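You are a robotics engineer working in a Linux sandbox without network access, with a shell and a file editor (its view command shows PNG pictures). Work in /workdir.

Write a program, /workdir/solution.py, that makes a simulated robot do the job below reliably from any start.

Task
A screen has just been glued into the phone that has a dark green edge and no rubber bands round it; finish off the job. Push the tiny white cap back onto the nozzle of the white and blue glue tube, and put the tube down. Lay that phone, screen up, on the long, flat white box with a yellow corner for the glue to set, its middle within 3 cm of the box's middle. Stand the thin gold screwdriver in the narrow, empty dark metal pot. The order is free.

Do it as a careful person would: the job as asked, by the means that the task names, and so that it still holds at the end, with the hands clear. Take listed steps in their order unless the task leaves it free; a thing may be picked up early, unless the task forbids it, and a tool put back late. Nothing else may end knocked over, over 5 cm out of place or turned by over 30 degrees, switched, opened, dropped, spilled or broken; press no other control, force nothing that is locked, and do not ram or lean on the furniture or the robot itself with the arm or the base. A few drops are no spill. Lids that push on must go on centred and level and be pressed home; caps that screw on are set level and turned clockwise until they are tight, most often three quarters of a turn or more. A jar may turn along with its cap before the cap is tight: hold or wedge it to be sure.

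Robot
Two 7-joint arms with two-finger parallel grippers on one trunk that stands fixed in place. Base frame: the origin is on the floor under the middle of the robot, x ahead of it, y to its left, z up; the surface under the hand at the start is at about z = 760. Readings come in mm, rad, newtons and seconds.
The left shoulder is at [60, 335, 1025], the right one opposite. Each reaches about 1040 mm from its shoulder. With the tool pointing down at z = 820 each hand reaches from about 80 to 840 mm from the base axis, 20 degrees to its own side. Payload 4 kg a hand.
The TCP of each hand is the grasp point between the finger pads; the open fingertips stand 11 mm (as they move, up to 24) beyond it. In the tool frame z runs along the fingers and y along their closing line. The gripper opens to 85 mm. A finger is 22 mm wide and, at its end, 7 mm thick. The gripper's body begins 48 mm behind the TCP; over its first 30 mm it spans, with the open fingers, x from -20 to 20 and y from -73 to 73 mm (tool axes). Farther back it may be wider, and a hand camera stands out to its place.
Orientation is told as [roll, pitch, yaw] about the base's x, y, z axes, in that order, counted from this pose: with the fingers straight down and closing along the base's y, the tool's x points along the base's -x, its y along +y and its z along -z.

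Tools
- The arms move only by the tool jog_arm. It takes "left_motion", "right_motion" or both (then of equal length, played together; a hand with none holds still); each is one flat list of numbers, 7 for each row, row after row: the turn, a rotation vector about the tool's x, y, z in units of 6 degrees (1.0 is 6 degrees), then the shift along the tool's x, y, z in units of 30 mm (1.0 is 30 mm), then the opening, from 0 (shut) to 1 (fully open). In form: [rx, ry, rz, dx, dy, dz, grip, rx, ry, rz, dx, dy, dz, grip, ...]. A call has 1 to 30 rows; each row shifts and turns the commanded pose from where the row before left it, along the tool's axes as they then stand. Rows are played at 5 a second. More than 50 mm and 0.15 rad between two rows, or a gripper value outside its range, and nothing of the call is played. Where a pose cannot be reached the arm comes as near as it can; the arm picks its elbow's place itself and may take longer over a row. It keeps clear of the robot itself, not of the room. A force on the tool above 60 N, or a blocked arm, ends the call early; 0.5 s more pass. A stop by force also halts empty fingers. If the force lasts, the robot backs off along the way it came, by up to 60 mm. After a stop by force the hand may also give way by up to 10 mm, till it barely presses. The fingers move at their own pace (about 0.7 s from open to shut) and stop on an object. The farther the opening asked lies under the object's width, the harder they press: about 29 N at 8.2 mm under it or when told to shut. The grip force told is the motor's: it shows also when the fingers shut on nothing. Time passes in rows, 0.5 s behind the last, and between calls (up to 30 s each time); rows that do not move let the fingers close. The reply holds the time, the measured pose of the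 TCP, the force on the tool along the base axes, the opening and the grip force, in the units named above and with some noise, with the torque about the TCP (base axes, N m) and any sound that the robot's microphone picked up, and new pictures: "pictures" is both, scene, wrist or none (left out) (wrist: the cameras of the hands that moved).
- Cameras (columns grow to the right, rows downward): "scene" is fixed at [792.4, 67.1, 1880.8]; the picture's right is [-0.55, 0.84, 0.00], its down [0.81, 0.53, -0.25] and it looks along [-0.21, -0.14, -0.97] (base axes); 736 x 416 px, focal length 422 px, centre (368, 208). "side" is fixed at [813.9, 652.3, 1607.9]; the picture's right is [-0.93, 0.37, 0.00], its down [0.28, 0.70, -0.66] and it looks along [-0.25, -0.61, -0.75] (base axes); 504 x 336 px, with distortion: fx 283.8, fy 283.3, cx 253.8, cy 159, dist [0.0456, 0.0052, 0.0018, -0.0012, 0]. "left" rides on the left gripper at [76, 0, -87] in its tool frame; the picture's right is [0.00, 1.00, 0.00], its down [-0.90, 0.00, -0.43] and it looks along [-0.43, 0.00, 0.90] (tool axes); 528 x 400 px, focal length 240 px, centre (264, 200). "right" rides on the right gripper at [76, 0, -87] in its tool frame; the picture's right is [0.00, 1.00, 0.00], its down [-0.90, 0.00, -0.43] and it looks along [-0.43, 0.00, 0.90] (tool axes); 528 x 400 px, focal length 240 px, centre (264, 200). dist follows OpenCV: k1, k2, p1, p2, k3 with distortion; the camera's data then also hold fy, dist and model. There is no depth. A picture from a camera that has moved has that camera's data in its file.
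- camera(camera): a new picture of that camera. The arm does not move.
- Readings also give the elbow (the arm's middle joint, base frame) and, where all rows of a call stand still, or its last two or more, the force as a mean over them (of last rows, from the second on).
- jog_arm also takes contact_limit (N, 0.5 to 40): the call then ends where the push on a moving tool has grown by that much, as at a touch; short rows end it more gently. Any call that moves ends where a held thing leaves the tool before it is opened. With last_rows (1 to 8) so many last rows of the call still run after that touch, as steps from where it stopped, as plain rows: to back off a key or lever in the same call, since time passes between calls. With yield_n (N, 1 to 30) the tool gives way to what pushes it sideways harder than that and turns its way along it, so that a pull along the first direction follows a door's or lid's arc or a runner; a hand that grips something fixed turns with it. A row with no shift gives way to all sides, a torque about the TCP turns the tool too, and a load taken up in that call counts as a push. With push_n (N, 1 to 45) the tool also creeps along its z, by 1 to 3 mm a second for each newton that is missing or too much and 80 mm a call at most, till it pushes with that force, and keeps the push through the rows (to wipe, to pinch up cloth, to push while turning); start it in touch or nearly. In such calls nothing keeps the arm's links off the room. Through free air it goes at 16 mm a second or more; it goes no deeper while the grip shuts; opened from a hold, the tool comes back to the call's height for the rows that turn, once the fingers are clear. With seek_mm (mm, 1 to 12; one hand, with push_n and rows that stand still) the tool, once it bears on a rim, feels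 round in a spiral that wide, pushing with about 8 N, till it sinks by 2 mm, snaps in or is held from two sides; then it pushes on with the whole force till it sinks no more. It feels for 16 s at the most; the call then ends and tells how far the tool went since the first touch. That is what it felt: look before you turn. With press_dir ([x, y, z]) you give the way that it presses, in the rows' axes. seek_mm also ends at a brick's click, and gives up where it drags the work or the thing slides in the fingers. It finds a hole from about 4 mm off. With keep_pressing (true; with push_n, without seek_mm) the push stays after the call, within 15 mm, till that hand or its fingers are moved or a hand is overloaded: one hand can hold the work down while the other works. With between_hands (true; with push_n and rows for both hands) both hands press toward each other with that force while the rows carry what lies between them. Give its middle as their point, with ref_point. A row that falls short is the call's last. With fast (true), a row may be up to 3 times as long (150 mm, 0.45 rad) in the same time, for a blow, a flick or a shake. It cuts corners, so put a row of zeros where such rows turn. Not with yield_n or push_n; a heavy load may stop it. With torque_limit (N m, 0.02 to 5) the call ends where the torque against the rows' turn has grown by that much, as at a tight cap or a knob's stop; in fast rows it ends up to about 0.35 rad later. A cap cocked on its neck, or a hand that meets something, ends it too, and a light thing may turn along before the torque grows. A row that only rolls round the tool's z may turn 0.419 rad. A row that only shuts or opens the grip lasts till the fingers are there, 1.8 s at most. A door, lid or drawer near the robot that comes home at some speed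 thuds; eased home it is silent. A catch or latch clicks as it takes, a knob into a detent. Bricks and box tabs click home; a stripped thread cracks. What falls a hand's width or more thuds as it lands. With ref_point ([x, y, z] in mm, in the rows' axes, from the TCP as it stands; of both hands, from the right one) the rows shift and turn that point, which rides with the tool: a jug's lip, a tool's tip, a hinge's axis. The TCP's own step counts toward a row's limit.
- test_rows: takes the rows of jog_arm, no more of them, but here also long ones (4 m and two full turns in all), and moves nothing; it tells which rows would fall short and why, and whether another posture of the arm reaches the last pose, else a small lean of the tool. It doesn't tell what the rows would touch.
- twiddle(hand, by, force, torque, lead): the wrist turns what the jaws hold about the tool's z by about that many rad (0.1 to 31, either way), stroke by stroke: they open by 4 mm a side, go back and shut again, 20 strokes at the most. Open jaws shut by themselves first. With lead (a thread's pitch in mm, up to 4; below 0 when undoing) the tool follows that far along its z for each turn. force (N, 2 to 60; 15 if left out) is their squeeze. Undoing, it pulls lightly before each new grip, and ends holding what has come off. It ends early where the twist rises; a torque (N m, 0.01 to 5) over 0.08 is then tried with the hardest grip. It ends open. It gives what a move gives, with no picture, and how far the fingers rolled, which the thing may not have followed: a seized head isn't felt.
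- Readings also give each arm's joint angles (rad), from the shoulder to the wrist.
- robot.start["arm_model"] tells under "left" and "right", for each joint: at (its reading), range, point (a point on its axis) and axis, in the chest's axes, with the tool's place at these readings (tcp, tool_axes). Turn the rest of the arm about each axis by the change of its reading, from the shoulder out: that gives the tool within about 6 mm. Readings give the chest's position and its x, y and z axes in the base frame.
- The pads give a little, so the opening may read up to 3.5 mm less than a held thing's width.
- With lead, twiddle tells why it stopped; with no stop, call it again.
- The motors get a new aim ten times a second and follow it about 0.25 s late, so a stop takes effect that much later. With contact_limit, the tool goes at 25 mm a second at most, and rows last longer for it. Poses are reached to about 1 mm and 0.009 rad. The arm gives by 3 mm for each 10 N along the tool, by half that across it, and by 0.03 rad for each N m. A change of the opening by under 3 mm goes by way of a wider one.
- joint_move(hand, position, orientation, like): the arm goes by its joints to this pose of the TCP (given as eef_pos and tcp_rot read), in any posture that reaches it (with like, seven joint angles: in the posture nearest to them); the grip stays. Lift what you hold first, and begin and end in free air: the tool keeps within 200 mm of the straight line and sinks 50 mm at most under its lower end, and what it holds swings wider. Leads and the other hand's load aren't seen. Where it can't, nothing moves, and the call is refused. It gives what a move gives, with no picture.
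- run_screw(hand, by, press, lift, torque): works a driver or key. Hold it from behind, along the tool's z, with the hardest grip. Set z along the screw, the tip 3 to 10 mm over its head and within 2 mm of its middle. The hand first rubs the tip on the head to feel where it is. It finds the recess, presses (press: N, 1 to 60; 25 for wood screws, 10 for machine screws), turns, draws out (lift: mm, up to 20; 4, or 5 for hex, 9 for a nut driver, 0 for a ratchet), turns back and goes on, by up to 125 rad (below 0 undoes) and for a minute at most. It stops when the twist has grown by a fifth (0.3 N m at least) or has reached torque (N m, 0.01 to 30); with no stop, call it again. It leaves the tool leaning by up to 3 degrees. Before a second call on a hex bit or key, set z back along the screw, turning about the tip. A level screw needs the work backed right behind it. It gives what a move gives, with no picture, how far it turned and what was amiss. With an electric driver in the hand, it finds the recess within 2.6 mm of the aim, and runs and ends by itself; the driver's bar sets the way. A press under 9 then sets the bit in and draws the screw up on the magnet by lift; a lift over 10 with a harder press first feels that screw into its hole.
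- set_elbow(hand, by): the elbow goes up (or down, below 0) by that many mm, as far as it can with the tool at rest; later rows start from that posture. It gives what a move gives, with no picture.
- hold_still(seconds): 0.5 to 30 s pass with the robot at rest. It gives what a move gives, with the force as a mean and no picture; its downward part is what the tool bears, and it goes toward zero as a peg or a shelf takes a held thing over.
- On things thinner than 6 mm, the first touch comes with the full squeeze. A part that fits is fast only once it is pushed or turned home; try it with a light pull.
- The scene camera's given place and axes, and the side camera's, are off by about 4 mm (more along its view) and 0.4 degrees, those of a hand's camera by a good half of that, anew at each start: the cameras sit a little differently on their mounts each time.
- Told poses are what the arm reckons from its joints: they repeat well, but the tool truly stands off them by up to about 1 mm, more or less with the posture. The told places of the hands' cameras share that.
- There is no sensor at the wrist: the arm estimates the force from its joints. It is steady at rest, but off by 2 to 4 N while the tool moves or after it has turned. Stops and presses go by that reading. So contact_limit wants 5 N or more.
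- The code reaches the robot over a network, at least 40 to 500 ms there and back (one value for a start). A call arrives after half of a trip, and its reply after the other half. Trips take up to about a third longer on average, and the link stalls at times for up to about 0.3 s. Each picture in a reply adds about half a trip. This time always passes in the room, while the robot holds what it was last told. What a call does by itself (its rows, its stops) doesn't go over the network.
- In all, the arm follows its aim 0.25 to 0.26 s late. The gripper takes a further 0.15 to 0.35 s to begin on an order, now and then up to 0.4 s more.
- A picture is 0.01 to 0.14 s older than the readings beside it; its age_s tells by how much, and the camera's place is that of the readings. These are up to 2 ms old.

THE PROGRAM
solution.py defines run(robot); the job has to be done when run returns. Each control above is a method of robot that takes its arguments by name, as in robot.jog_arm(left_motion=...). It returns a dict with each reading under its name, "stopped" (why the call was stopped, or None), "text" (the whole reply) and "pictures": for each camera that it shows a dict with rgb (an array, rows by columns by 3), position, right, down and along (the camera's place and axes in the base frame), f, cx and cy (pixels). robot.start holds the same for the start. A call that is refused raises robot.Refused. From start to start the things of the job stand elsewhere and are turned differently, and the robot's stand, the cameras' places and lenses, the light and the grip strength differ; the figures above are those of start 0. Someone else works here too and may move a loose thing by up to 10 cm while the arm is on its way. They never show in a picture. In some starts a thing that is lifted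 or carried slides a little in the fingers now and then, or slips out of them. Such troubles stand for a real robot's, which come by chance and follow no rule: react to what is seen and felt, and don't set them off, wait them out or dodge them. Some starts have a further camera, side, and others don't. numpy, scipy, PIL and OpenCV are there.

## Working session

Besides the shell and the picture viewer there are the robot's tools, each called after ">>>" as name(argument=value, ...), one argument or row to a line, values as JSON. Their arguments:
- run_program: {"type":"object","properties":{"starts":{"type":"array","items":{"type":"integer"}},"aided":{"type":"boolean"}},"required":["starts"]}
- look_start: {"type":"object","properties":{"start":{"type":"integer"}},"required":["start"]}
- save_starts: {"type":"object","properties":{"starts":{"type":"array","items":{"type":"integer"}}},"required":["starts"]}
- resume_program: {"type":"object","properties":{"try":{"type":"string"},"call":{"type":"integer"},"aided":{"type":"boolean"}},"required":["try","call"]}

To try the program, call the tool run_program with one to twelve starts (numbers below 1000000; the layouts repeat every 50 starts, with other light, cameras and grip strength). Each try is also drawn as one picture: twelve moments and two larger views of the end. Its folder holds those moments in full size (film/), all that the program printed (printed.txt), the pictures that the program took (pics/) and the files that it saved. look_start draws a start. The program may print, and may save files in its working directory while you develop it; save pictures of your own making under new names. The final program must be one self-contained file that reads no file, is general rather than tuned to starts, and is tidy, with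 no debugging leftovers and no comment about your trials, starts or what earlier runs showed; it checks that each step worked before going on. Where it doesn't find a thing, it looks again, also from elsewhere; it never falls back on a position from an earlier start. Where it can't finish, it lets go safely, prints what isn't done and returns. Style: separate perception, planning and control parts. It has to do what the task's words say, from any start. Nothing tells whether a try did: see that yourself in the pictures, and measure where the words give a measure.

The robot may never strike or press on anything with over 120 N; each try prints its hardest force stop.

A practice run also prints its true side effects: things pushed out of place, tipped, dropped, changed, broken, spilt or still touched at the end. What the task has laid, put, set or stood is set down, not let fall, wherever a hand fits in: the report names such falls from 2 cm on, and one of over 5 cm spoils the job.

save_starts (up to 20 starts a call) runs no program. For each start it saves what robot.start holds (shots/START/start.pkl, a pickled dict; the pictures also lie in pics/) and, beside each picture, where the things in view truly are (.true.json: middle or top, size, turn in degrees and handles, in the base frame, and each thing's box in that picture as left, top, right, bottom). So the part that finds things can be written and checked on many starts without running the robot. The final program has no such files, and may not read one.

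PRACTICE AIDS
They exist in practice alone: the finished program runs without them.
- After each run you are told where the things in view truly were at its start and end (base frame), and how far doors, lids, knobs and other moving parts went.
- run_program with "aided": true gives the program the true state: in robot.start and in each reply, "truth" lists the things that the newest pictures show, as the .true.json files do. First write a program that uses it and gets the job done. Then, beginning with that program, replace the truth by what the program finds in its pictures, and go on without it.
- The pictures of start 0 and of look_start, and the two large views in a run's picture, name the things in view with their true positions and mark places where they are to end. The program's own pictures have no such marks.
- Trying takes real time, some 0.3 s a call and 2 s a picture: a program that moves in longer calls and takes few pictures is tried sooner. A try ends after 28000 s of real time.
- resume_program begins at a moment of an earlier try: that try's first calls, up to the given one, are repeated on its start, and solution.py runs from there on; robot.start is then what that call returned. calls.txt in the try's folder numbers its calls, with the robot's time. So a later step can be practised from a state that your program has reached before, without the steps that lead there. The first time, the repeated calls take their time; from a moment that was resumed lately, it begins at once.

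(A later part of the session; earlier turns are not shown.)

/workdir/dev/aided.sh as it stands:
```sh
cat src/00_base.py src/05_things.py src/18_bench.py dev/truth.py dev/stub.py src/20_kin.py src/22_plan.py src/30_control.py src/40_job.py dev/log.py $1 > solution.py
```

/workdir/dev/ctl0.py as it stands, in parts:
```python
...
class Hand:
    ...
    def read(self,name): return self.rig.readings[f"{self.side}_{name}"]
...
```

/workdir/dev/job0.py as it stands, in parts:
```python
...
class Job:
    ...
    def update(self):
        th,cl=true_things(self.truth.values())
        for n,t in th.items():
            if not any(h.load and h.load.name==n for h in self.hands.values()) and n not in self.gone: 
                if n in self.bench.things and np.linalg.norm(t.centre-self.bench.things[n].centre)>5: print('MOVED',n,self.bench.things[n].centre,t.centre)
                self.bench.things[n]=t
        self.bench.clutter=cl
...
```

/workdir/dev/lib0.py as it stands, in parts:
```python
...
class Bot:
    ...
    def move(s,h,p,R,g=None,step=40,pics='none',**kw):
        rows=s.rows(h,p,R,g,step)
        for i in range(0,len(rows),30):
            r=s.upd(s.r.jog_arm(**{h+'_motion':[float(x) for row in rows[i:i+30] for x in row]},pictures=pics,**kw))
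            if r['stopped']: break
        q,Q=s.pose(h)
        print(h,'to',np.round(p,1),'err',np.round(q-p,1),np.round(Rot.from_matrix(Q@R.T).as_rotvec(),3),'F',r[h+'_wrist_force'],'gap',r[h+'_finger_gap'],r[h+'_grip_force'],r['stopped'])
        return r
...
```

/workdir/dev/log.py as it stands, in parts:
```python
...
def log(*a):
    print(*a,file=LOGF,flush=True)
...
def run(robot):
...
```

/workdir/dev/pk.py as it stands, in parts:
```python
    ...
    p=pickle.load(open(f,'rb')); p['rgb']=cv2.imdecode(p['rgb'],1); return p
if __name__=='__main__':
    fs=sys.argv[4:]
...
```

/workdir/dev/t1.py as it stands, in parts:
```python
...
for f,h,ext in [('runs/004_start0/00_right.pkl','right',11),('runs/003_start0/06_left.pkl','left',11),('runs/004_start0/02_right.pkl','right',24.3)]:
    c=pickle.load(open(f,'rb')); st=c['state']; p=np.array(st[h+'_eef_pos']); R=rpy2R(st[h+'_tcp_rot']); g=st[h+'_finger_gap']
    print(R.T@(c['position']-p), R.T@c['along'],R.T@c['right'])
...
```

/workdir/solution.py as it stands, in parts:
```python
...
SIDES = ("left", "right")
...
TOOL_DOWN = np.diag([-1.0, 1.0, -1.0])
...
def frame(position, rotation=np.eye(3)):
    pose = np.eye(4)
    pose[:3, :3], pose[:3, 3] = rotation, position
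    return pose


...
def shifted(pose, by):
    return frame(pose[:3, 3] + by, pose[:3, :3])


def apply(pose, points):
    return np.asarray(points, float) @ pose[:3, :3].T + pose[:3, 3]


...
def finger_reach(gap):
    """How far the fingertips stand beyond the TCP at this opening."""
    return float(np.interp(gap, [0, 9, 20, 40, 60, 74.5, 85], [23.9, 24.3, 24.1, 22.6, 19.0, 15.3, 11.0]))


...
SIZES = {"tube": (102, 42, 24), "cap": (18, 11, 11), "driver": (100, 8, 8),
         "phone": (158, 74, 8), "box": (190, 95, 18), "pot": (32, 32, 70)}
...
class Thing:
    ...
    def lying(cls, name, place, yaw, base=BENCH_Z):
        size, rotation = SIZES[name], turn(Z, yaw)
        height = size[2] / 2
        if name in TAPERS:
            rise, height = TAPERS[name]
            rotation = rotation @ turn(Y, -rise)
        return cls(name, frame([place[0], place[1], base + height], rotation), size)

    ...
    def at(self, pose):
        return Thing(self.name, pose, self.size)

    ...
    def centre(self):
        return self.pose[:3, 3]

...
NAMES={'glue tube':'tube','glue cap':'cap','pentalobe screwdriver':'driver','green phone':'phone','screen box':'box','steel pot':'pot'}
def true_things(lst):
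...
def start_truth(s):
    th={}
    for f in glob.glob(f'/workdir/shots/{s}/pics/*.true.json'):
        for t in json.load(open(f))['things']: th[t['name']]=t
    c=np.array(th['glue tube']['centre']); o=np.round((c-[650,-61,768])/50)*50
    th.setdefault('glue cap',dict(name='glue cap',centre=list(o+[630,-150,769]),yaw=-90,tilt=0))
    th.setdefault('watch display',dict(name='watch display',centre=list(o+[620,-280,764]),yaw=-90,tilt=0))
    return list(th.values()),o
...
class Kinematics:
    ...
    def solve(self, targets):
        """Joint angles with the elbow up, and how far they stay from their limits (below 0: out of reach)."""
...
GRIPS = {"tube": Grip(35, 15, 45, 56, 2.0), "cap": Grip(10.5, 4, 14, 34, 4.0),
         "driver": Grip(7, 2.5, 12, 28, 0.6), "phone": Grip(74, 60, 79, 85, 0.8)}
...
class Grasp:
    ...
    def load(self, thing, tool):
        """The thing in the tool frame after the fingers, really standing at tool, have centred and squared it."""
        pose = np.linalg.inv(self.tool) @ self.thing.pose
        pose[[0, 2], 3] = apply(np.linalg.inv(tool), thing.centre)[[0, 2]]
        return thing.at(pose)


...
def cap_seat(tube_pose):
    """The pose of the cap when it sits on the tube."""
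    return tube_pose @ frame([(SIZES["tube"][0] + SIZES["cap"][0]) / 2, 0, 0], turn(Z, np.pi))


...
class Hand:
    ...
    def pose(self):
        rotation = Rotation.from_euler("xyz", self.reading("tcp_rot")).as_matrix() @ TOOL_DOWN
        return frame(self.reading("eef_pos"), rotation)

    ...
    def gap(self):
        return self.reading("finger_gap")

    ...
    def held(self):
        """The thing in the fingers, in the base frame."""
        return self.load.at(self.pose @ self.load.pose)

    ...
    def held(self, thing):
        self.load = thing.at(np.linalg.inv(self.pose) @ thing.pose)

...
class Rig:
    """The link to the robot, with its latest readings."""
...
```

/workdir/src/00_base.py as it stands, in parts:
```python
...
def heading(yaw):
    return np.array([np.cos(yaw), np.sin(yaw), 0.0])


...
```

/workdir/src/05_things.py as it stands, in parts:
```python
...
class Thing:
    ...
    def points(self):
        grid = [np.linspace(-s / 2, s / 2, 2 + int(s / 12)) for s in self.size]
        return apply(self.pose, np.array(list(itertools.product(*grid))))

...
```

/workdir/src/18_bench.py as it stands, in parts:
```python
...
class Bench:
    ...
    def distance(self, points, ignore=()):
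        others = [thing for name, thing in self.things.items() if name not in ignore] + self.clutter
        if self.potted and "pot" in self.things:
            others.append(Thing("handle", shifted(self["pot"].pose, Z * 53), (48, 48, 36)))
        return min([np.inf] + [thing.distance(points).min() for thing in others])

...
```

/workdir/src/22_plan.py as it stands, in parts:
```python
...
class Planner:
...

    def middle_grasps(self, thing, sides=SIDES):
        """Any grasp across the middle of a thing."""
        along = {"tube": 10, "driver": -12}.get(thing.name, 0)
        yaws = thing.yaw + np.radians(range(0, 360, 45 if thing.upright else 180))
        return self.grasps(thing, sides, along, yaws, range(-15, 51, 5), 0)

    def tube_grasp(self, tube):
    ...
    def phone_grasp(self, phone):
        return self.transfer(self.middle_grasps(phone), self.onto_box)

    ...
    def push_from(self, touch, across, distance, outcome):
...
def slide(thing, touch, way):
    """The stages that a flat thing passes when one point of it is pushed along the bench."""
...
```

>>> run_program(
  starts=[4,5,7,8,9,11,14,15,21,23,27,34],
  aided=true,
)

```text
start 4: the program crashed; ended at 43 s after 17 calls; force stops 0; side effects: none; picture: runs/012_start4/film.png
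truly, at the start (base frame, mm): glue tube middle [699.0, -111.0, 768.0], turned -90.0 degrees; green phone middle [757.0, 85.0, 764.0], turned -90.0 degrees; screen box middle [737.0, 371.0, 769.0], turned 10.0 degrees; pentalobe screwdriver middle [579.0, 56.0, 764.0], turned 85.0 degrees; steel pot middle [611.0, -145.0, 795.0], turned -152.0 degrees
truly, at the end (base frame, mm): glue tube middle [699.0, -111.0, 768.0], turned -90.0 degrees; green phone middle [757.0, 85.0, 764.0], turned -90.0 degrees; screen box middle [737.0, 371.0, 769.0], turned 10.0 degrees; pentalobe screwdriver middle [579.0, 56.0, 764.0], turned 85.0 degrees; steel pot middle [611.0, -145.0, 795.0], turned -152.0 degrees; watch display middle [670.0, -330.0, 764.0], turned -90.0 degrees; board brush middle [700.0, -550.0, 766.0], turned 0.0 degrees
truly, parts that move: solder sucker plunger slides from 0 (shut) to 24 (open) mm: -0 at the start, -0 to -0 on the way, -0 at the end
Traceback (most recent call last):
  File "solution.py", line 1163, in run
    job.run()
    ~~~~~~~^^
  File "solution.py", line 1092, in run
    self.survey()
    ~~~~~~~~~~~^^
  File "solution.py", line 1157, in g
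    log(nm.upper(),d); r=f(*a,**k)
                         ~^^^^^^^^
  File "solution.py", line 859, in survey
    if not self.bench.missing:
           ^^^^^^^^^^^^^^^^^^
  File "solution.py", line 195, in missing
    stowed = ["cap"] * self.capped + ["driver"] * self.potted
             ~~~~~~~~^~~~~~~~~~~~~
TypeError: can't multiply sequence by non-int of type 'numpy.bool'

start 5: the program crashed; ended at 37 s after 17 calls; force stops 0; side effects: none; picture: runs/012_start5/film.png
truly, at the start (base frame, mm): glue tube middle [699.0, -111.0, 768.0], turned -90.0 degrees; green phone middle [837.0, -45.0, 764.0], turned -90.0 degrees; screen box middle [828.0, 134.0, 769.0], turned 25.0 degrees; pentalobe screwdriver middle [743.0, -194.0, 764.0], turned -56.0 degrees; steel pot middle [822.0, -320.0, 795.0], turned -125.0 degrees; watch display middle [670.0, -330.0, 764.0], turned -90.0 degrees; glue cap middle [680.0, -200.0, 769.0], turned -90.0 degrees
truly, at the end (base frame, mm): glue tube middle [699.0, -111.0, 768.0], turned -90.0 degrees; green phone middle [837.0, -45.0, 764.0], turned -90.0 degrees; screen box middle [828.0, 134.0, 769.0], turned 25.0 degrees; pentalobe screwdriver middle [743.0, -194.0, 764.0], turned -56.0 degrees; steel pot middle [822.0, -320.0, 795.0], turned -125.0 degrees; watch display middle [670.0, -330.0, 764.0], turned -90.0 degrees; board brush middle [700.0, -550.0, 766.0], turned 0.0 degrees
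truly, parts that move: solder sucker plunger slides from 0 (shut) to 24 (open) mm: -0 at the start, -0 to -0 on the way, -0 at the end
Traceback (most recent call last):
  File "solution.py", line 1163, in run
    job.run()
    ~~~~~~~^^
  File "solution.py", line 1092, in run
    self.survey()
    ~~~~~~~~~~~^^
  File "solution.py", line 1157, in g
    log(nm.upper(),d); r=f(*a,**k)
                         ~^^^^^^^^
  File "solution.py", line 859, in survey
    if not self.bench.missing:
           ^^^^^^^^^^^^^^^^^^
  File "solution.py", line 195, in missing
    stowed = ["cap"] * self.capped + ["driver"] * self.potted
             ~~~~~~~~^~~~~~~~~~~~~
TypeError: can't multiply sequence by non-int of type 'numpy.bool'

start 7: the program crashed; ended at 42 s after 19 calls; force stops 0; side effects: none; picture: runs/012_start7/film.png
truly, at the start (base frame, mm): glue tube middle [649.0, -111.0, 768.0], turned -90.0 degrees; green phone middle [756.0, -12.0, 764.0], turned -90.0 degrees; screen box middle [768.0, 263.0, 769.0], turned -89.0 degrees; pentalobe screwdriver middle [753.0, -213.0, 764.0], turned 35.0 degrees; steel pot middle [557.0, -209.0, 795.0], turned 103.0 degrees; glue cap middle [630.0, -200.0, 769.0], turned -90.0 degrees; watch display middle [620.0, -330.0, 764.0], turned -90.0 degrees
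truly, at the end (base frame, mm): glue tube middle [649.0, -111.0, 768.0], turned -90.0 degrees; green phone middle [756.0, -12.0, 764.0], turned -90.0 degrees; screen box middle [768.0, 263.0, 769.0], turned -89.0 degrees; pentalobe screwdriver middle [753.0, -213.0, 764.0], turned 35.0 degrees; steel pot middle [557.0, -209.0, 795.0], turned 103.0 degrees; watch display middle [620.0, -330.0, 764.0], turned -90.0 degrees; board brush middle [650.0, -550.0, 766.0], turned 0.0 degrees; glue cap middle [630.0, -200.0, 769.0], turned -90.0 degrees; connector board middle [703.0, -660.0, 766.0], turned -6.0 degrees; camera parts box middle [700.0, -675.0, 772.0], turned -10.0 degrees; camera module middle [697.0, -691.0, 767.0], turned -14.0 degrees; booster volt dial middle [565.0, 789.0, 778.0], turned to 0.0 degrees (shut 0.0, open 270.0)
truly, parts that move: booster volt dial turns from 0 (shut) to 270 (open) degrees: 0 at the start, 0 to 0 on the way, 0 at the end; solder sucker plunger slides from 0 (shut) to 24 (open) mm: -0 at the start, -0 to -0 on the way, -0 at the end
Traceback (most recent call last):
  File "solution.py", line 1163, in run
    job.run()
    ~~~~~~~^^
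  File "solution.py", line 1092, in run
    self.survey()
    ~~~~~~~~~~~^^
  File "solution.py", line 1157, in g
    log(nm.upper(),d); r=f(*a,**k)
                         ~^^^^^^^^
  File "solution.py", line 859, in survey
    if not self.bench.missing:
           ^^^^^^^^^^^^^^^^^^
  File "solution.py", line 195, in missing
    stowed = ["cap"] * self.capped + ["driver"] * self.potted
             ~~~~~~~~^~~~~~~~~~~~~
TypeError: can't multiply sequence by non-int of type 'numpy.bool'

start 8: the program crashed; ended at 49 s after 19 calls; force stops 0; side effects: none; picture: runs/012_start8/film.png
truly, at the start (base frame, mm): glue tube middle [650.0, -61.0, 768.0], turned -90.0 degrees; green phone middle [754.0, 295.0, 764.0], turned -90.0 degrees; screen box middle [593.0, 412.0, 769.0], turned -80.0 degrees; pentalobe screwdriver middle [558.0, 97.0, 764.0], turned -74.0 degrees; steel pot middle [749.0, -45.0, 795.0], turned 81.0 degrees; glue cap middle [630.0, -150.0, 769.0], turned -90.0 degrees; watch display middle [620.0, -280.0, 764.0], turned -90.0 degrees
truly, at the end (base frame, mm): glue tube middle [650.0, -61.0, 768.0], turned -90.0 degrees; green phone middle [754.0, 295.0, 764.0], turned -90.0 degrees; screen box middle [593.0, 412.0, 769.0], turned -80.0 degrees; pentalobe screwdriver middle [558.0, 97.0, 764.0], turned -74.0 degrees; steel pot middle [749.0, -45.0, 795.0], turned 81.0 degrees; board brush middle [650.0, -500.0, 766.0], turned 0.0 degrees; watch display middle [620.0, -280.0, 764.0], turned -90.0 degrees; camera parts box middle [700.0, -625.0, 772.0], turned -10.0 degrees; glue cap middle [630.0, -150.0, 769.0], turned -90.0 degrees
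truly, parts that move: solder sucker plunger slides from 0 (shut) to 24 (open) mm: -0 at the start, -0 to -0 on the way, -0 at the end
Traceback (most recent call last):
  File "solution.py", line 1163, in run
    job.run()
    ~~~~~~~^^
  File "solution.py", line 1092, in run
    self.survey()
    ~~~~~~~~~~~^^
  File "solution.py", line 1157, in g
    log(nm.upper(),d); r=f(*a,**k)
                         ~^^^^^^^^
  File "solution.py", line 859, in survey
    if not self.bench.missing:
           ^^^^^^^^^^^^^^^^^^
  File "solution.py", line 195, in missing
    stowed = ["cap"] * self.capped + ["driver"] * self.potted
             ~~~~~~~~^~~~~~~~~~~~~
TypeError: can't multiply sequence by non-int of type 'numpy.bool'

start 9: the program crashed; ended at 37 s after 17 calls; force stops 0; side effects: none; picture: runs/012_start9/film.png
truly, at the start (base frame, mm): glue tube middle [699.0, -111.0, 768.0], turned -90.0 degrees; green phone middle [637.0, 155.0, 764.0], turned -90.0 degrees; screen box middle [821.0, 429.0, 769.0], turned -64.0 degrees; pentalobe screwdriver middle [798.0, -167.0, 764.0], turned 72.0 degrees; steel pot middle [697.0, -422.0, 795.0], turned 25.0 degrees; glue cap middle [680.0, -200.0, 769.0], turned -90.0 degrees; watch display middle [670.0, -330.0, 764.0], turned -90.0 degrees
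truly, at the end (base frame, mm): glue tube middle [699.0, -111.0, 768.0], turned -90.0 degrees; green phone middle [637.0, 155.0, 764.0], turned -90.0 degrees; screen box middle [821.0, 429.0, 769.0], turned -64.0 degrees; pentalobe screwdriver middle [798.0, -167.0, 764.0], turned 72.0 degrees; steel pot middle [697.0, -422.0, 795.0], turned 25.0 degrees; watch display middle [670.0, -330.0, 764.0], turned -90.0 degrees; board brush middle [700.0, -550.0, 766.0], turned 0.0 degrees
truly, parts that move: solder sucker plunger slides from 0 (shut) to 24 (open) mm: -0 at the start, -0 to -0 on the way, -0 at the end
Traceback (most recent call last):
  File "solution.py", line 1163, in run
    job.run()
    ~~~~~~~^^
  File "solution.py", line 1092, in run
    self.survey()
    ~~~~~~~~~~~^^
  File "solution.py", line 1157, in g
    log(nm.upper(),d); r=f(*a,**k)
                         ~^^^^^^^^
  File "solution.py", line 859, in survey
    if not self.bench.missing:
           ^^^^^^^^^^^^^^^^^^
  File "solution.py", line 195, in missing
    stowed = ["cap"] * self.capped + ["driver"] * self.potted
             ~~~~~~~~^~~~~~~~~~~~~
TypeError: can't multiply sequence by non-int of type 'numpy.bool'

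start 11: the program crashed; ended at 35 s after 17 calls; force stops 0; side effects: none; picture: runs/012_start11/film.png
truly, at the start (base frame, mm): glue tube middle [699.0, -111.0, 768.0], turned -90.0 degrees; green phone middle [698.0, 75.0, 764.0], turned -90.0 degrees; screen box middle [725.0, 333.0, 769.0], turned 97.0 degrees; pentalobe screwdriver middle [821.0, 106.0, 764.0], turned 68.0 degrees; steel pot middle [671.0, -430.0, 795.0], turned -35.0 degrees
truly, at the end (base frame, mm): glue tube middle [699.0, -111.0, 768.0], turned -90.0 degrees; green phone middle [698.0, 75.0, 764.0], turned -90.0 degrees; screen box middle [725.0, 333.0, 769.0], turned 97.0 degrees; pentalobe screwdriver middle [821.0, 106.0, 764.0], turned 68.0 degrees; steel pot middle [671.0, -430.0, 795.0], turned -35.0 degrees; watch display middle [670.0, -330.0, 764.0], turned -90.0 degrees; board brush middle [700.0, -550.0, 766.0], turned 0.0 degrees
truly, parts that move: solder sucker plunger slides from 0 (shut) to 24 (open) mm: -0 at the start, -0 to -0 on the way, -0 at the end
Traceback (most recent call last):
  File "solution.py", line 1163, in run
    job.run()
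    ~~~~~~~^^
  File "solution.py", line 1092, in run
    self.survey()
    ~~~~~~~~~~~^^
  File "solution.py", line 1157, in g
    log(nm.upper(),d); r=f(*a,**k)
                         ~^^^^^^^^
  File "solution.py", line 859, in survey
    if not self.bench.missing:
           ^^^^^^^^^^^^^^^^^^
  File "solution.py", line 195, in missing
    stowed = ["cap"] * self.capped + ["driver"] * self.potted
             ~~~~~~~~^~~~~~~~~~~~~
TypeError: can't multiply sequence by non-int of type 'numpy.bool'

start 14: the program crashed; ended at 35 s after 17 calls; force stops 0; side effects: none; picture: runs/012_start14/film.png
truly, at the start (base frame, mm): glue tube middle [699.0, -161.0, 768.0], turned -90.0 degrees; green phone middle [793.0, -41.0, 764.0], turned -90.0 degrees; screen box middle [698.0, 420.0, 769.0], turned -138.0 degrees; pentalobe screwdriver middle [609.0, 90.0, 764.0], turned 71.0 degrees; steel pot middle [629.0, -318.0, 795.0], turned 12.0 degrees; glue cap middle [680.0, -250.0, 769.0], turned -90.0 degrees; watch display middle [670.0, -380.0, 764.0], turned -90.0 degrees
truly, at the end (base frame, mm): glue tube middle [699.0, -161.0, 768.0], turned -90.0 degrees; green phone middle [793.0, -41.0, 764.0], turned -90.0 degrees; screen box middle [698.0, 420.0, 769.0], turned -138.0 degrees; pentalobe screwdriver middle [609.0, 90.0, 764.0], turned 71.0 degrees; steel pot middle [629.0, -318.0, 795.0], turned 12.0 degrees; watch display middle [670.0, -380.0, 764.0], turned -90.0 degrees; glue cap middle [680.0, -250.0, 769.0], turned -90.0 degrees; board brush middle [700.0, -600.0, 766.0], turned 0.0 degrees; booster volt dial middle [615.0, 739.0, 778.0], turned to 0.0 degrees (shut 0.0, open 270.0)
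truly, parts that move: booster volt dial turns from 0 (shut) to 270 (open) degrees: 0 at the start, 0 to 0 on the way, 0 at the end
Traceback (most recent call last):
  File "solution.py", line 1163, in run
    job.run()
    ~~~~~~~^^
  File "solution.py", line 1092, in run
    self.survey()
    ~~~~~~~~~~~^^
  File "solution.py", line 1157, in g
    log(nm.upper(),d); r=f(*a,**k)
                         ~^^^^^^^^
  File "solution.py", line 859, in survey
    if not self.bench.missing:
           ^^^^^^^^^^^^^^^^^^
  File "solution.py", line 195, in missing
    stowed = ["cap"] * self.capped + ["driver"] * self.potted
             ~~~~~~~~^~~~~~~~~~~~~
TypeError: can't multiply sequence by non-int of type 'numpy.bool'

start 15: the program crashed; ended at 36 s after 17 calls; force stops 0; side effects: none; picture: runs/012_start15/film.png
truly, at the start (base frame, mm): glue tube middle [749.0, -111.0, 768.0], turned -90.0 degrees; green phone middle [867.0, -74.0, 764.0], turned -90.0 degrees; screen box middle [775.0, 143.0, 769.0], turned -94.0 degrees; pentalobe screwdriver middle [674.0, -9.0, 764.0], turned -144.0 degrees; steel pot middle [832.0, -349.0, 795.0], turned 23.0 degrees; watch display middle [720.0, -330.0, 764.0], turned -90.0 degrees; glue cap middle [730.0, -200.0, 769.0], turned -90.0 degrees
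truly, at the end (base frame, mm): glue tube middle [749.0, -111.0, 768.0], turned -90.0 degrees; green phone middle [867.0, -74.0, 764.0], turned -90.0 degrees; screen box middle [775.0, 143.0, 769.0], turned -94.0 degrees; pentalobe screwdriver middle [674.0, -9.0, 764.0], turned -144.0 degrees; steel pot middle [832.0, -349.0, 795.0], turned 23.0 degrees; watch display middle [720.0, -330.0, 764.0], turned -90.0 degrees; board brush middle [750.0, -550.0, 766.0], turned 0.0 degrees; glue cap middle [730.0, -200.0, 769.0], turned -90.0 degrees
truly, parts that move: solder sucker plunger slides from 0 (shut) to 24 (open) mm: -0 at the start, -0 to -0 on the way, -0 at the end
Traceback (most recent call last):
  File "solution.py", line 1163, in run
    job.run()
    ~~~~~~~^^
  File "solution.py", line 1092, in run
    self.survey()
    ~~~~~~~~~~~^^
  File "solution.py", line 1157, in g
    log(nm.upper(),d); r=f(*a,**k)
                         ~^^^^^^^^
  File "solution.py", line 859, in survey
    if not self.bench.missing:
           ^^^^^^^^^^^^^^^^^^
  File "solution.py", line 195, in missing
    stowed = ["cap"] * self.capped + ["driver"] * self.potted
             ~~~~~~~~^~~~~~~~~~~~~
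TypeError: can't multiply sequence by non-int of type 'numpy.bool'

start 21: the program crashed; ended at 39 s after 17 calls; force stops 0; side effects: none; picture: runs/012_start21/film.png
truly, at the start (base frame, mm): glue tube middle [749.0, -161.0, 768.0], turned -90.0 degrees; green phone middle [869.0, -51.0, 764.0], turned -90.0 degrees; screen box middle [741.0, 334.0, 769.0], turned -62.0 degrees; pentalobe screwdriver middle [697.0, -70.0, 764.0], turned -57.0 degrees; steel pot middle [811.0, -226.0, 795.0], turned 106.0 degrees
truly, at the end (base frame, mm): glue tube middle [749.0, -161.0, 768.0], turned -90.0 degrees; green phone middle [869.0, -51.0, 764.0], turned -90.0 degrees; screen box middle [741.0, 334.0, 769.0], turned -62.0 degrees; pentalobe screwdriver middle [697.0, -70.0, 764.0], turned -57.0 degrees; steel pot middle [811.0, -226.0, 795.0], turned 106.0 degrees; watch display middle [720.0, -380.0, 764.0], turned -90.0 degrees; board brush middle [750.0, -600.0, 766.0], turned 0.0 degrees; booster volt dial middle [665.0, 739.0, 778.0], turned to 0.0 degrees (shut 0.0, open 270.0)
truly, parts that move: booster volt dial turns from 0 (shut) to 270 (open) degrees: 0 at the start, 0 to 0 on the way, 0 at the end
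Traceback (most recent call last):
  File "solution.py", line 1163, in run
    job.run()
    ~~~~~~~^^
  File "solution.py", line 1092, in run
    self.survey()
    ~~~~~~~~~~~^^
  File "solution.py", line 1157, in g
    log(nm.upper(),d); r=f(*a,**k)
                         ~^^^^^^^^
  File "solution.py", line 859, in survey
    if not self.bench.missing:
           ^^^^^^^^^^^^^^^^^^
  File "solution.py", line 195, in missing
    stowed = ["cap"] * self.capped + ["driver"] * self.potted
             ~~~~~~~~^~~~~~~~~~~~~
TypeError: can't multiply sequence by non-int of type 'numpy.bool'

start 23: the program crashed; ended at 38 s after 17 calls; force stops 0; side effects: none; picture: runs/012_start23/film.png
truly, at the start (base frame, mm): glue tube middle [749.0, -111.0, 768.0], turned -90.0 degrees; green phone middle [848.0, 32.0, 764.0], turned -90.0 degrees; screen box middle [710.0, 456.0, 769.0], turned -173.0 degrees; pentalobe screwdriver middle [865.0, -119.0, 764.0], turned 7.0 degrees; steel pot middle [701.0, -402.0, 795.0], turned 105.0 degrees
truly, at the end (base frame, mm): glue tube middle [749.0, -111.0, 768.0], turned -90.0 degrees; green phone middle [848.0, 32.0, 764.0], turned -90.0 degrees; screen box middle [710.0, 456.0, 769.0], turned -173.0 degrees; pentalobe screwdriver middle [865.0, -119.0, 764.0], turned 7.0 degrees; steel pot middle [701.0, -402.0, 795.0], turned 105.0 degrees; watch display middle [720.0, -330.0, 764.0], turned -90.0 degrees; board brush middle [750.0, -550.0, 766.0], turned 0.0 degrees
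truly, parts that move: solder sucker plunger slides from 0 (shut) to 24 (open) mm: -0 at the start, -0 to -0 on the way, -0 at the end
Traceback (most recent call last):
  File "solution.py", line 1163, in run
    job.run()
    ~~~~~~~^^
  File "solution.py", line 1092, in run
    self.survey()
    ~~~~~~~~~~~^^
  File "solution.py", line 1157, in g
    log(nm.upper(),d); r=f(*a,**k)
                         ~^^^^^^^^
  File "solution.py", line 859, in survey
    if not self.bench.missing:
           ^^^^^^^^^^^^^^^^^^
  File "solution.py", line 195, in missing
    stowed = ["cap"] * self.capped + ["driver"] * self.potted
             ~~~~~~~~^~~~~~~~~~~~~
TypeError: can't multiply sequence by non-int of type 'numpy.bool'

start 27: the program crashed; ended at 34 s after 17 calls; force stops 0; side effects: none; picture: runs/012_start27/film.png
truly, at the start (base frame, mm): glue tube middle [750.0, -111.0, 768.0], turned -90.0 degrees; green phone middle [877.0, 79.0, 764.0], turned -90.0 degrees; screen box middle [812.0, 423.0, 769.0], turned -71.0 degrees; pentalobe screwdriver middle [742.0, 25.0, 764.0], turned -90.0 degrees; steel pot middle [662.0, -390.0, 795.0], turned 77.0 degrees
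truly, at the end (base frame, mm): glue tube middle [750.0, -111.0, 768.0], turned -90.0 degrees; green phone middle [877.0, 79.0, 764.0], turned -90.0 degrees; screen box middle [812.0, 423.0, 769.0], turned -71.0 degrees; pentalobe screwdriver middle [742.0, 25.0, 764.0], turned -90.0 degrees; steel pot middle [662.0, -390.0, 795.0], turned 77.0 degrees; watch display middle [720.0, -330.0, 764.0], turned -90.0 degrees; board brush middle [750.0, -549.0, 766.0], turned 0.0 degrees
truly, parts that move: booster volt dial turns from 0 (shut) to 270 (open) degrees: 0 at the start, 0 to 0 on the way, 0 at the end; solder sucker plunger slides from 0 (shut) to 24 (open) mm: -0 at the start, -0 to -0 on the way, -0 at the end
Traceback (most recent call last):
  File "solution.py", line 1163, in run
    job.run()
    ~~~~~~~^^
  File "solution.py", line 1092, in run
    self.survey()
    ~~~~~~~~~~~^^
  File "solution.py", line 1157, in g
    log(nm.upper(),d); r=f(*a,**k)
                         ~^^^^^^^^
  File "solution.py", line 859, in survey
    if not self.bench.missing:
           ^^^^^^^^^^^^^^^^^^
  File "solution.py", line 195, in missing
    stowed = ["cap"] * self.capped + ["driver"] * self.potted
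             ~~~~~~~~^~~~~~~~~~~~~
TypeError: can't multiply sequence by non-int of type 'numpy.bool'

start 34: the program crashed; ended at 44 s after 18 calls; force stops 0; side effects: none; picture: runs/012_start34/film.png
truly, at the start (base frame, mm): glue tube middle [749.0, -111.0, 768.0], turned -90.0 degrees; green phone middle [697.0, 79.0, 764.0], turned -90.0 degrees; screen box middle [755.0, 274.0, 769.0], turned -36.0 degrees; pentalobe screwdriver middle [838.0, -195.0, 764.0], turned -25.0 degrees; steel pot middle [879.0, -429.0, 795.0], turned 172.0 degrees
truly, at the end (base frame, mm): glue tube middle [749.0, -111.0, 768.0], turned -90.0 degrees; green phone middle [697.0, 79.0, 764.0], turned -90.0 degrees; screen box middle [755.0, 274.0, 769.0], turned -36.0 degrees; pentalobe screwdriver middle [838.0, -195.0, 764.0], turned -25.0 degrees; steel pot middle [879.0, -429.0, 795.0], turned 172.0 degrees; watch display middle [720.0, -330.0, 764.0], turned -90.0 degrees; board brush middle [750.0, -550.0, 766.0], turned 0.0 degrees
truly, parts that move: solder sucker plunger slides from 0 (shut) to 24 (open) mm: -0 at the start, -0 to -0 on the way, -0 at the end
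Traceback (most recent call last):
  File "solution.py", line 1163, in run
    job.run()
    ~~~~~~~^^
  File "solution.py", line 1092, in run
    self.survey()
    ~~~~~~~~~~~^^
  File "solution.py", line 1157, in g
    log(nm.upper(),d); r=f(*a,**k)
                         ~^^^^^^^^
  File "solution.py", line 859, in survey
    if not self.bench.missing:
           ^^^^^^^^^^^^^^^^^^
  File "solution.py", line 195, in missing
    stowed = ["cap"] * self.capped + ["driver"] * self.potted
             ~~~~~~~~^~~~~~~~~~~~~
TypeError: can't multiply sequence by non-int of type 'numpy.bool'
```

```bash
cd /workdir && python3 - <<'E'
s=open('src/18_bench.py').read()
s=s.replace('''        stowed = ["cap"] * self.capped + ["driver"] * self.potted
        return [name for name in SIZES if name not in self.things and name not in stowed]''','''        stowed = {"cap": self.capped, "driver": self.potted}
        return [name for name in SIZES if name not in self.things and not stowed.get(name)]''')
open('src/18_bench.py','w').write(s)
s=open('dev/log.py').read()
s=s.replace("    job.run()\n","    try: job.run()\n    except Exception as e:\n        log(traceback.format_exc()); print('CRASH',repr(e)[:100])\n")
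open('dev/log.py','w').write(s)
E
cat > dev/mock.py <<'E'
"""Kinematic mock for logic tests of the aided (stub) build: python3 dev/mock.py start [slip name,...]"""
import sys,os,pickle,numpy as np
sys.path.insert(0,'/workdir'); import solution as S
from solution import *
class Mock:
    class Refused(Exception): pass
    def __init__(self,s,slips=(),seed=0):
        self.start=pickle.load(open(f'/workdir/shots/{s}/start.pkl','rb')); lst,o=start_truth(s)
        self.th,_=true_things(lst); self.extra=[t for t in lst if t['name']=='watch display']
        rig=Rig(self); self.kin=rig.kinematics; self.pose={s:h.pose for s,h in rig.hands.items()}; self.gap={s:85. for s in SIDES}
        self.held={s:None for s in SIDES}; self.t=0; self.capped=False; self.slips=list(slips); self.rng=np.random.default_rng(seed); self.n=0
        self.start['truth']=self.truth()
    def truth(self):
        inv={v:k for k,v in NAMES.items()}; out=list(self.extra)
        for n,t in self.th.items():
            off={'tube':90,'driver':-180,'cap':-90}.get(n,0)
            out.append(dict(name=inv[n],centre=t.centre.tolist(),yaw=round(np.degrees(t.yaw)+off),tilt=0 if (n!='cap' or t.upright) else 97))
        return out
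    def reply(self,stopped=None,heard=None):
        self.t+=2; self.n+=1
        for s in SIDES:
            if self.held[s]: self.th[self.held[s].name]=self.held[s].at(self.pose[s]@self.held[s].pose)
        if self.capped and not self.held['right']: self.th['cap']=self.th['cap'].at(cap_seat(self.th['tube'].pose))
        r=dict(time_s=self.t,stopped=stopped,text='',truth=self.truth())
        if heard: r['heard']=heard
        for s in SIDES:
            q,m=self.kin[s].solve(self.pose[s])
            if m[0]<-0.1: print('  unreachable',s,self.pose[s][:3,3].round())
            r.update({s+'_eef_pos':self.pose[s][:3,3].tolist(),s+'_tcp_rot':Rotation.from_matrix(self.pose[s][:3,:3]@TOOL_DOWN).as_euler('xyz').tolist(),s+'_finger_gap':self.gap[s],s+'_joint angles':q[0].tolist(),s+'_wrist_force':[0,0,0]})
        return r
    def camera(self,camera): return dict(pictures={camera:dict(rgb=np.zeros((2,2,3),np.uint8))},truth=self.truth())
    def hold_still(self,seconds): return self.reply()
    def joint_move(self,hand,position,orientation,like):
        self.pose[hand]=frame(position,Rotation.from_euler('xyz',orientation).as_matrix()@TOOL_DOWN); return self.reply()
    def jog_arm(self,pictures,left_motion=None,right_motion=None,contact_limit=None):
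        s='left' if left_motion else 'right'; rows=np.array(left_motion or right_motion).reshape(-1,7); assert len(rows)<=30
        for r in rows:
            assert np.linalg.norm(r[3:6])*30<=50 and np.linalg.norm(r[:3])*np.radians(6)<=0.15,r
            step=frame(r[3:6]*30,Rotation.from_rotvec(r[:3]*np.radians(6)).as_matrix()); old=self.pose[s]; self.pose[s]=old@step
            h=self.held[s]
            if h:
                w=h.at(self.pose[s]@h.pose)
                if self.slips and self.slips[0]==h.name and w.centre[2]>800 and self.rng.random()<0.05 and not (h.name=='cap' and self.capped):
                    self.slips.pop(0); self.held[s]=None; self.gap[s]=0; sp={'cap':45,'driver':25}.get(h.name,8)
                    self.th[h.name]=Thing.lying(h.name,w.centre+self.rng.normal(0,sp,3),w.yaw+self.rng.normal(0,sp/20)); print('  slip',h.name,self.th[h.name].centre.round(),round(np.degrees(self.th[h.name].yaw))); return self.reply('left the tool')
                if h.name=='cap' and self.held['left']:
                    if self.capped: self.pose['left']=shifted(self.pose['left'],(self.pose[s]-old)[:3,3])
                    elif np.linalg.norm(w.centre-cap_seat(self.th['tube'].pose)[:3,3])<4.2: self.capped=True; return self.reply('force','snap')
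            g=r[6]*85
            if h and g>0: self.reply(); self.held[s]=None
            if not h and g==0 and self.gap[s]>0:
                for n,t in self.th.items():
                    if n in GRIPS and t.distance(apply(self.pose[s],[[0,0,finger_reach(GRIPS[n].width)-3],[-9,0,finger_reach(GRIPS[n].width)-2]])).min()<3: self.held[s]=t.at(np.linalg.inv(self.pose[s])@t.pose)
            self.gap[s]=GRIPS[self.held[s].name].width if self.held[s] else g
        return self.reply()
if __name__=='__main__':
    os.makedirs('/tmp/mock',exist_ok=True); os.chdir('/tmp/mock'); import time
    for s in sys.argv[1].split(','):
        t0=time.time(); m=Mock(int(s),sys.argv[2].split(',') if len(sys.argv)>2 else (),int(s)); S.TRUTH.clear(); print('==',s,end=' '); S.run(m); print('   ',m.n,'calls',round(time.time()-t0),'s')
E
sh dev/aided.sh; timeout 500 python3 dev/mock.py 4,5,15; timeout 300 python3 dev/mock.py 0,3 cap,tube,driver,phone
```

```text
== 4 The job is done.
    72 calls 4 s
== 5 Trying again: the phone could not be brought within reach.
Trying again: the phone could not be brought within reach.
Trying again: the phone could not be brought within reach.
Trying again: the phone could not be brought within reach.
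Trying again: the phone could not be brought within reach.
Trying again: the phone could not be brought within reach.
Not done: the phone is not on the box.
    472 calls 46 s
== 15   unreachable right [ 453. -301. 1076.]
Trying again: the phone could not be brought within reach.
Trying again: the phone could not be brought within reach.
Trying again: the phone could not be brought within reach.
Trying again: the phone could not be brought within reach.
Trying again: the phone could not be brought within reach.
Trying again: the phone could not be brought within reach.
Not done: the phone is not on the box.
    460 calls 36 s
== 0   slip cap [ 635. -174.  765.] 168
Trying again: the cap is not in the fingers.
  slip tube [617.  64. 768.] -128
  unreachable right [ 535. -106.  875.]
  slip driver [666. -14. 764.] 155
Trying again: the driver is not in the fingers.
Trying again: the driver is out of reach.
Trying again: the driver is out of reach.
Trying again: the driver is out of reach.
Trying again: the driver is out of reach.
Trying again: the driver is out of reach.
Not done: the screwdriver is not in the pot.
    158 calls 14 s
== 3   slip cap [757. -21. 765.] -24
Trying again: the cap is not in the fingers.
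  slip tube [690.   7. 768.] -84
The job is done.
    116 calls 11 s
```

```bash
cd /workdir && python3 - <<'E'
s=open('dev/mock.py').read()
s=s.replace("            g=r[6]*85\n","""            if not h and self.gap[s]==0:
                tip=apply(self.pose[s],[-11,0,24]); way=(self.pose[s]-old)[:3,3]
                for n,t in self.th.items():
                    if n in GRIPS and tip[2]<766 and abs(way[2])<0.1 and way[0]<0 and t.distance(tip[None])[0]<2: self.th[n]=slide(t,tip,way)[-1]
            g=r[6]*85
""")
open('dev/mock.py','w').write(s)
s=open('src/22_plan.py').read()
s=s.replace('''        """Any grasp across the middle of a thing."""
        along = {"tube": 10, "driver": -12}.get(thing.name, 0)
        yaws = thing.yaw + np.radians(range(0, 360, 45 if thing.upright else 180))
        return self.grasps(thing, sides, along, yaws, range(-15, 51, 5), 0)
''','''        """Any grasp across a thing, as near to its middle as there is room for."""
        yaws = thing.yaw + np.radians(range(0, 360, 45 if thing.upright else 180))
        for along in {"tube": (10, 25, -8), "driver": (-12, 6, -36), "phone": (0, 22, -22), "cap": (0,)}[thing.name]:
            grasps = self.grasps(thing, SIDES, along, yaws, range(-15, 51, 5), 0)
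            if grasps:
                return grasps
        return []
''').replace("def middle_grasps(self, thing, sides=SIDES):","def middle_grasps(self, thing):")
open('src/22_plan.py','w').write(s)
E
sh dev/aided.sh; timeout 500 python3 dev/mock.py 5,15,21,27 | cut -c1-100 | uniq; timeout 300 python3 dev/mock.py 0,1,2 cap,tube,driver,phone | uniq
```

```text
== 5 The job is done.
    99 calls 7 s
== 15   unreachable right [ 453. -301. 1076.]
Trying again: the phone is out of reach.
Not done: the phone is not on the box.
    115 calls 10 s
== 21 The job is done.
    99 calls 10 s
== 27 Trying again: the left hand has no clear way.
Trying again: the left hand has no clear way.
Not done: the phone is not on the box.
    183 calls 14 s
== 0   slip cap [ 635. -174.  765.] 168
Trying again: the cap is not in the fingers.
  slip tube [617.  64. 768.] -128
  unreachable right [ 535. -106.  875.]
  slip driver [666. -14. 764.] 155
Trying again: the driver is not in the fingers.
Trying again: the driver is out of reach.
Not done: the screwdriver is not in the pot.
    158 calls 14 s
== 1   slip cap [636. -94. 765.] -21
Trying again: the cap is not in the fingers.
  slip tube [621.  40. 768.] -149
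Trying again: the tube is not in the fingers.
  slip driver [534. -99. 764.] 32
Trying again: the driver is not in the fingers.
  slip phone [784. 217. 764.] -9
Trying again: the phone is not in the fingers.
Trying again: the phone is out of reach.
Not done: the phone is not on the box.
    170 calls 20 s
== 2 The job is done.
    89 calls 10 s
```

```bash
cd /workdir && cat > /tmp/t.py <<'E'
import sys; sys.path.insert(0,'/workdir'); sys.path.insert(0,'/workdir/dev')
import os; os.chdir('/tmp/mock')
from mock import *
def desc(g): return None if g is None else f"{g.side[0]}{np.degrees(np.arccos(-g.tool[2,2])):.0f}/{g.cost:.1f}"
m=Mock(15); S.run(m); j=S.STATE['job']; P=j.planner; ph=j.bench['phone']; print(ph.centre,np.degrees(ph.yaw),[(n,t.centre.round()) for n,t in j.bench.things.items()])
print([desc(g) for g in P.middle_grasps(ph)])
across = ph.pose[:3, 1] * -np.sign(ph.pose[0, 1])
for d in (25,55):
  for share in (0.7,-0.7,0.4,-0.4,0):
    touch = ph.centre + heading(ph.yaw) * share * 79 - across * 37
    sw=slide(ph,touch,across*d); print(d,share,touch.round(),sw[-1].centre.round(),round(np.degrees(sw[-1].yaw)),round(min(P.bench.distance(s.points(),['phone']) for s in sw)),desc(P.phone_grasp(sw[-1])),P.push_from(touch,across,d,sw[-1]) is not None)
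S.TRUTH.clear(); m=Mock(27); S.run(m)
E
python3 /tmp/t.py | uniq; grep -n -B6 -m1 RECOVER /tmp/mock/log.txt
```

```text
  unreachable right [ 453. -301. 1076.]
Trying again: the phone is out of reach.
Not done: the phone is not on the box.
[844.32626194 -81.67795211 764.        ] -76.0 [('tube', array([ 749., -111.,  767.])), ('phone', array([844., -82., 764.])), ('box', array([775., 143., 769.])), ('pot', array([ 832., -349.,  795.]))]
[]
25 0.7 [ 894. -126.  764.] [828. -80. 764.] -85 -7 None True
25 -0.7 [867. -19. 764.] [830. -91. 764.] -67 -5 None True
25 0.4 [ 888. -103.  764.] [823. -83. 764.] -83 -10 None True
25 -0.4 [873. -42. 764.] [825. -91. 764.] -69 -9 None True
25 0 [880. -73. 764.] [820. -88. 764.] -76 -10 l50/2.6 True
55 0.7 [ 894. -126.  764.] [810. -80. 764.] -97 -10 r50/2.7 True
55 -0.7 [867. -19. 764.] [ 815. -100.  764.] -55 -10 None True
55 0.4 [ 888. -103.  764.] [799. -83. 764.] -93 -10 None True
55 -0.4 [873. -42. 764.] [ 803. -102.  764.] -59 -10 None True
55 0 [880. -73. 764.] [791. -95. 764.] -76 -10 None True
Trying again: the left hand has no clear way.
Not done: the phone is not on the box.
110-   pic 100 checkphone left
111-  142 l jog_ [845.2  72.4 804.5] gap 85.0 F [0, 0, 0] q [ 0.1  1.4 -0.   0.5 -0.8  1.1  1.5]  
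112-   pic 101 checkphone left
113-  144 l jog_ [845.2  72.4 779.5] gap 85.0 F [0, 0, 0] q [ 0.1  1.4 -0.   0.5 -0.8  1.   1.5]  
114-  146 l jog_ [845.2  72.4 779.5] gap 74 F [0, 0, 0] q [ 0.1  1.4 -0.   0.5 -0.8  1.   1.5]  
115-  148 l jog_ [845.2  72.4 814.5] gap 74 F [0, 0, 0] q [ 0.1  1.3 -0.   0.5 -0.8  1.1  1.5]  [phone [ 0. -0.  0.] y-70 t0] 
116:RECOVER the left hand has no clear way
```

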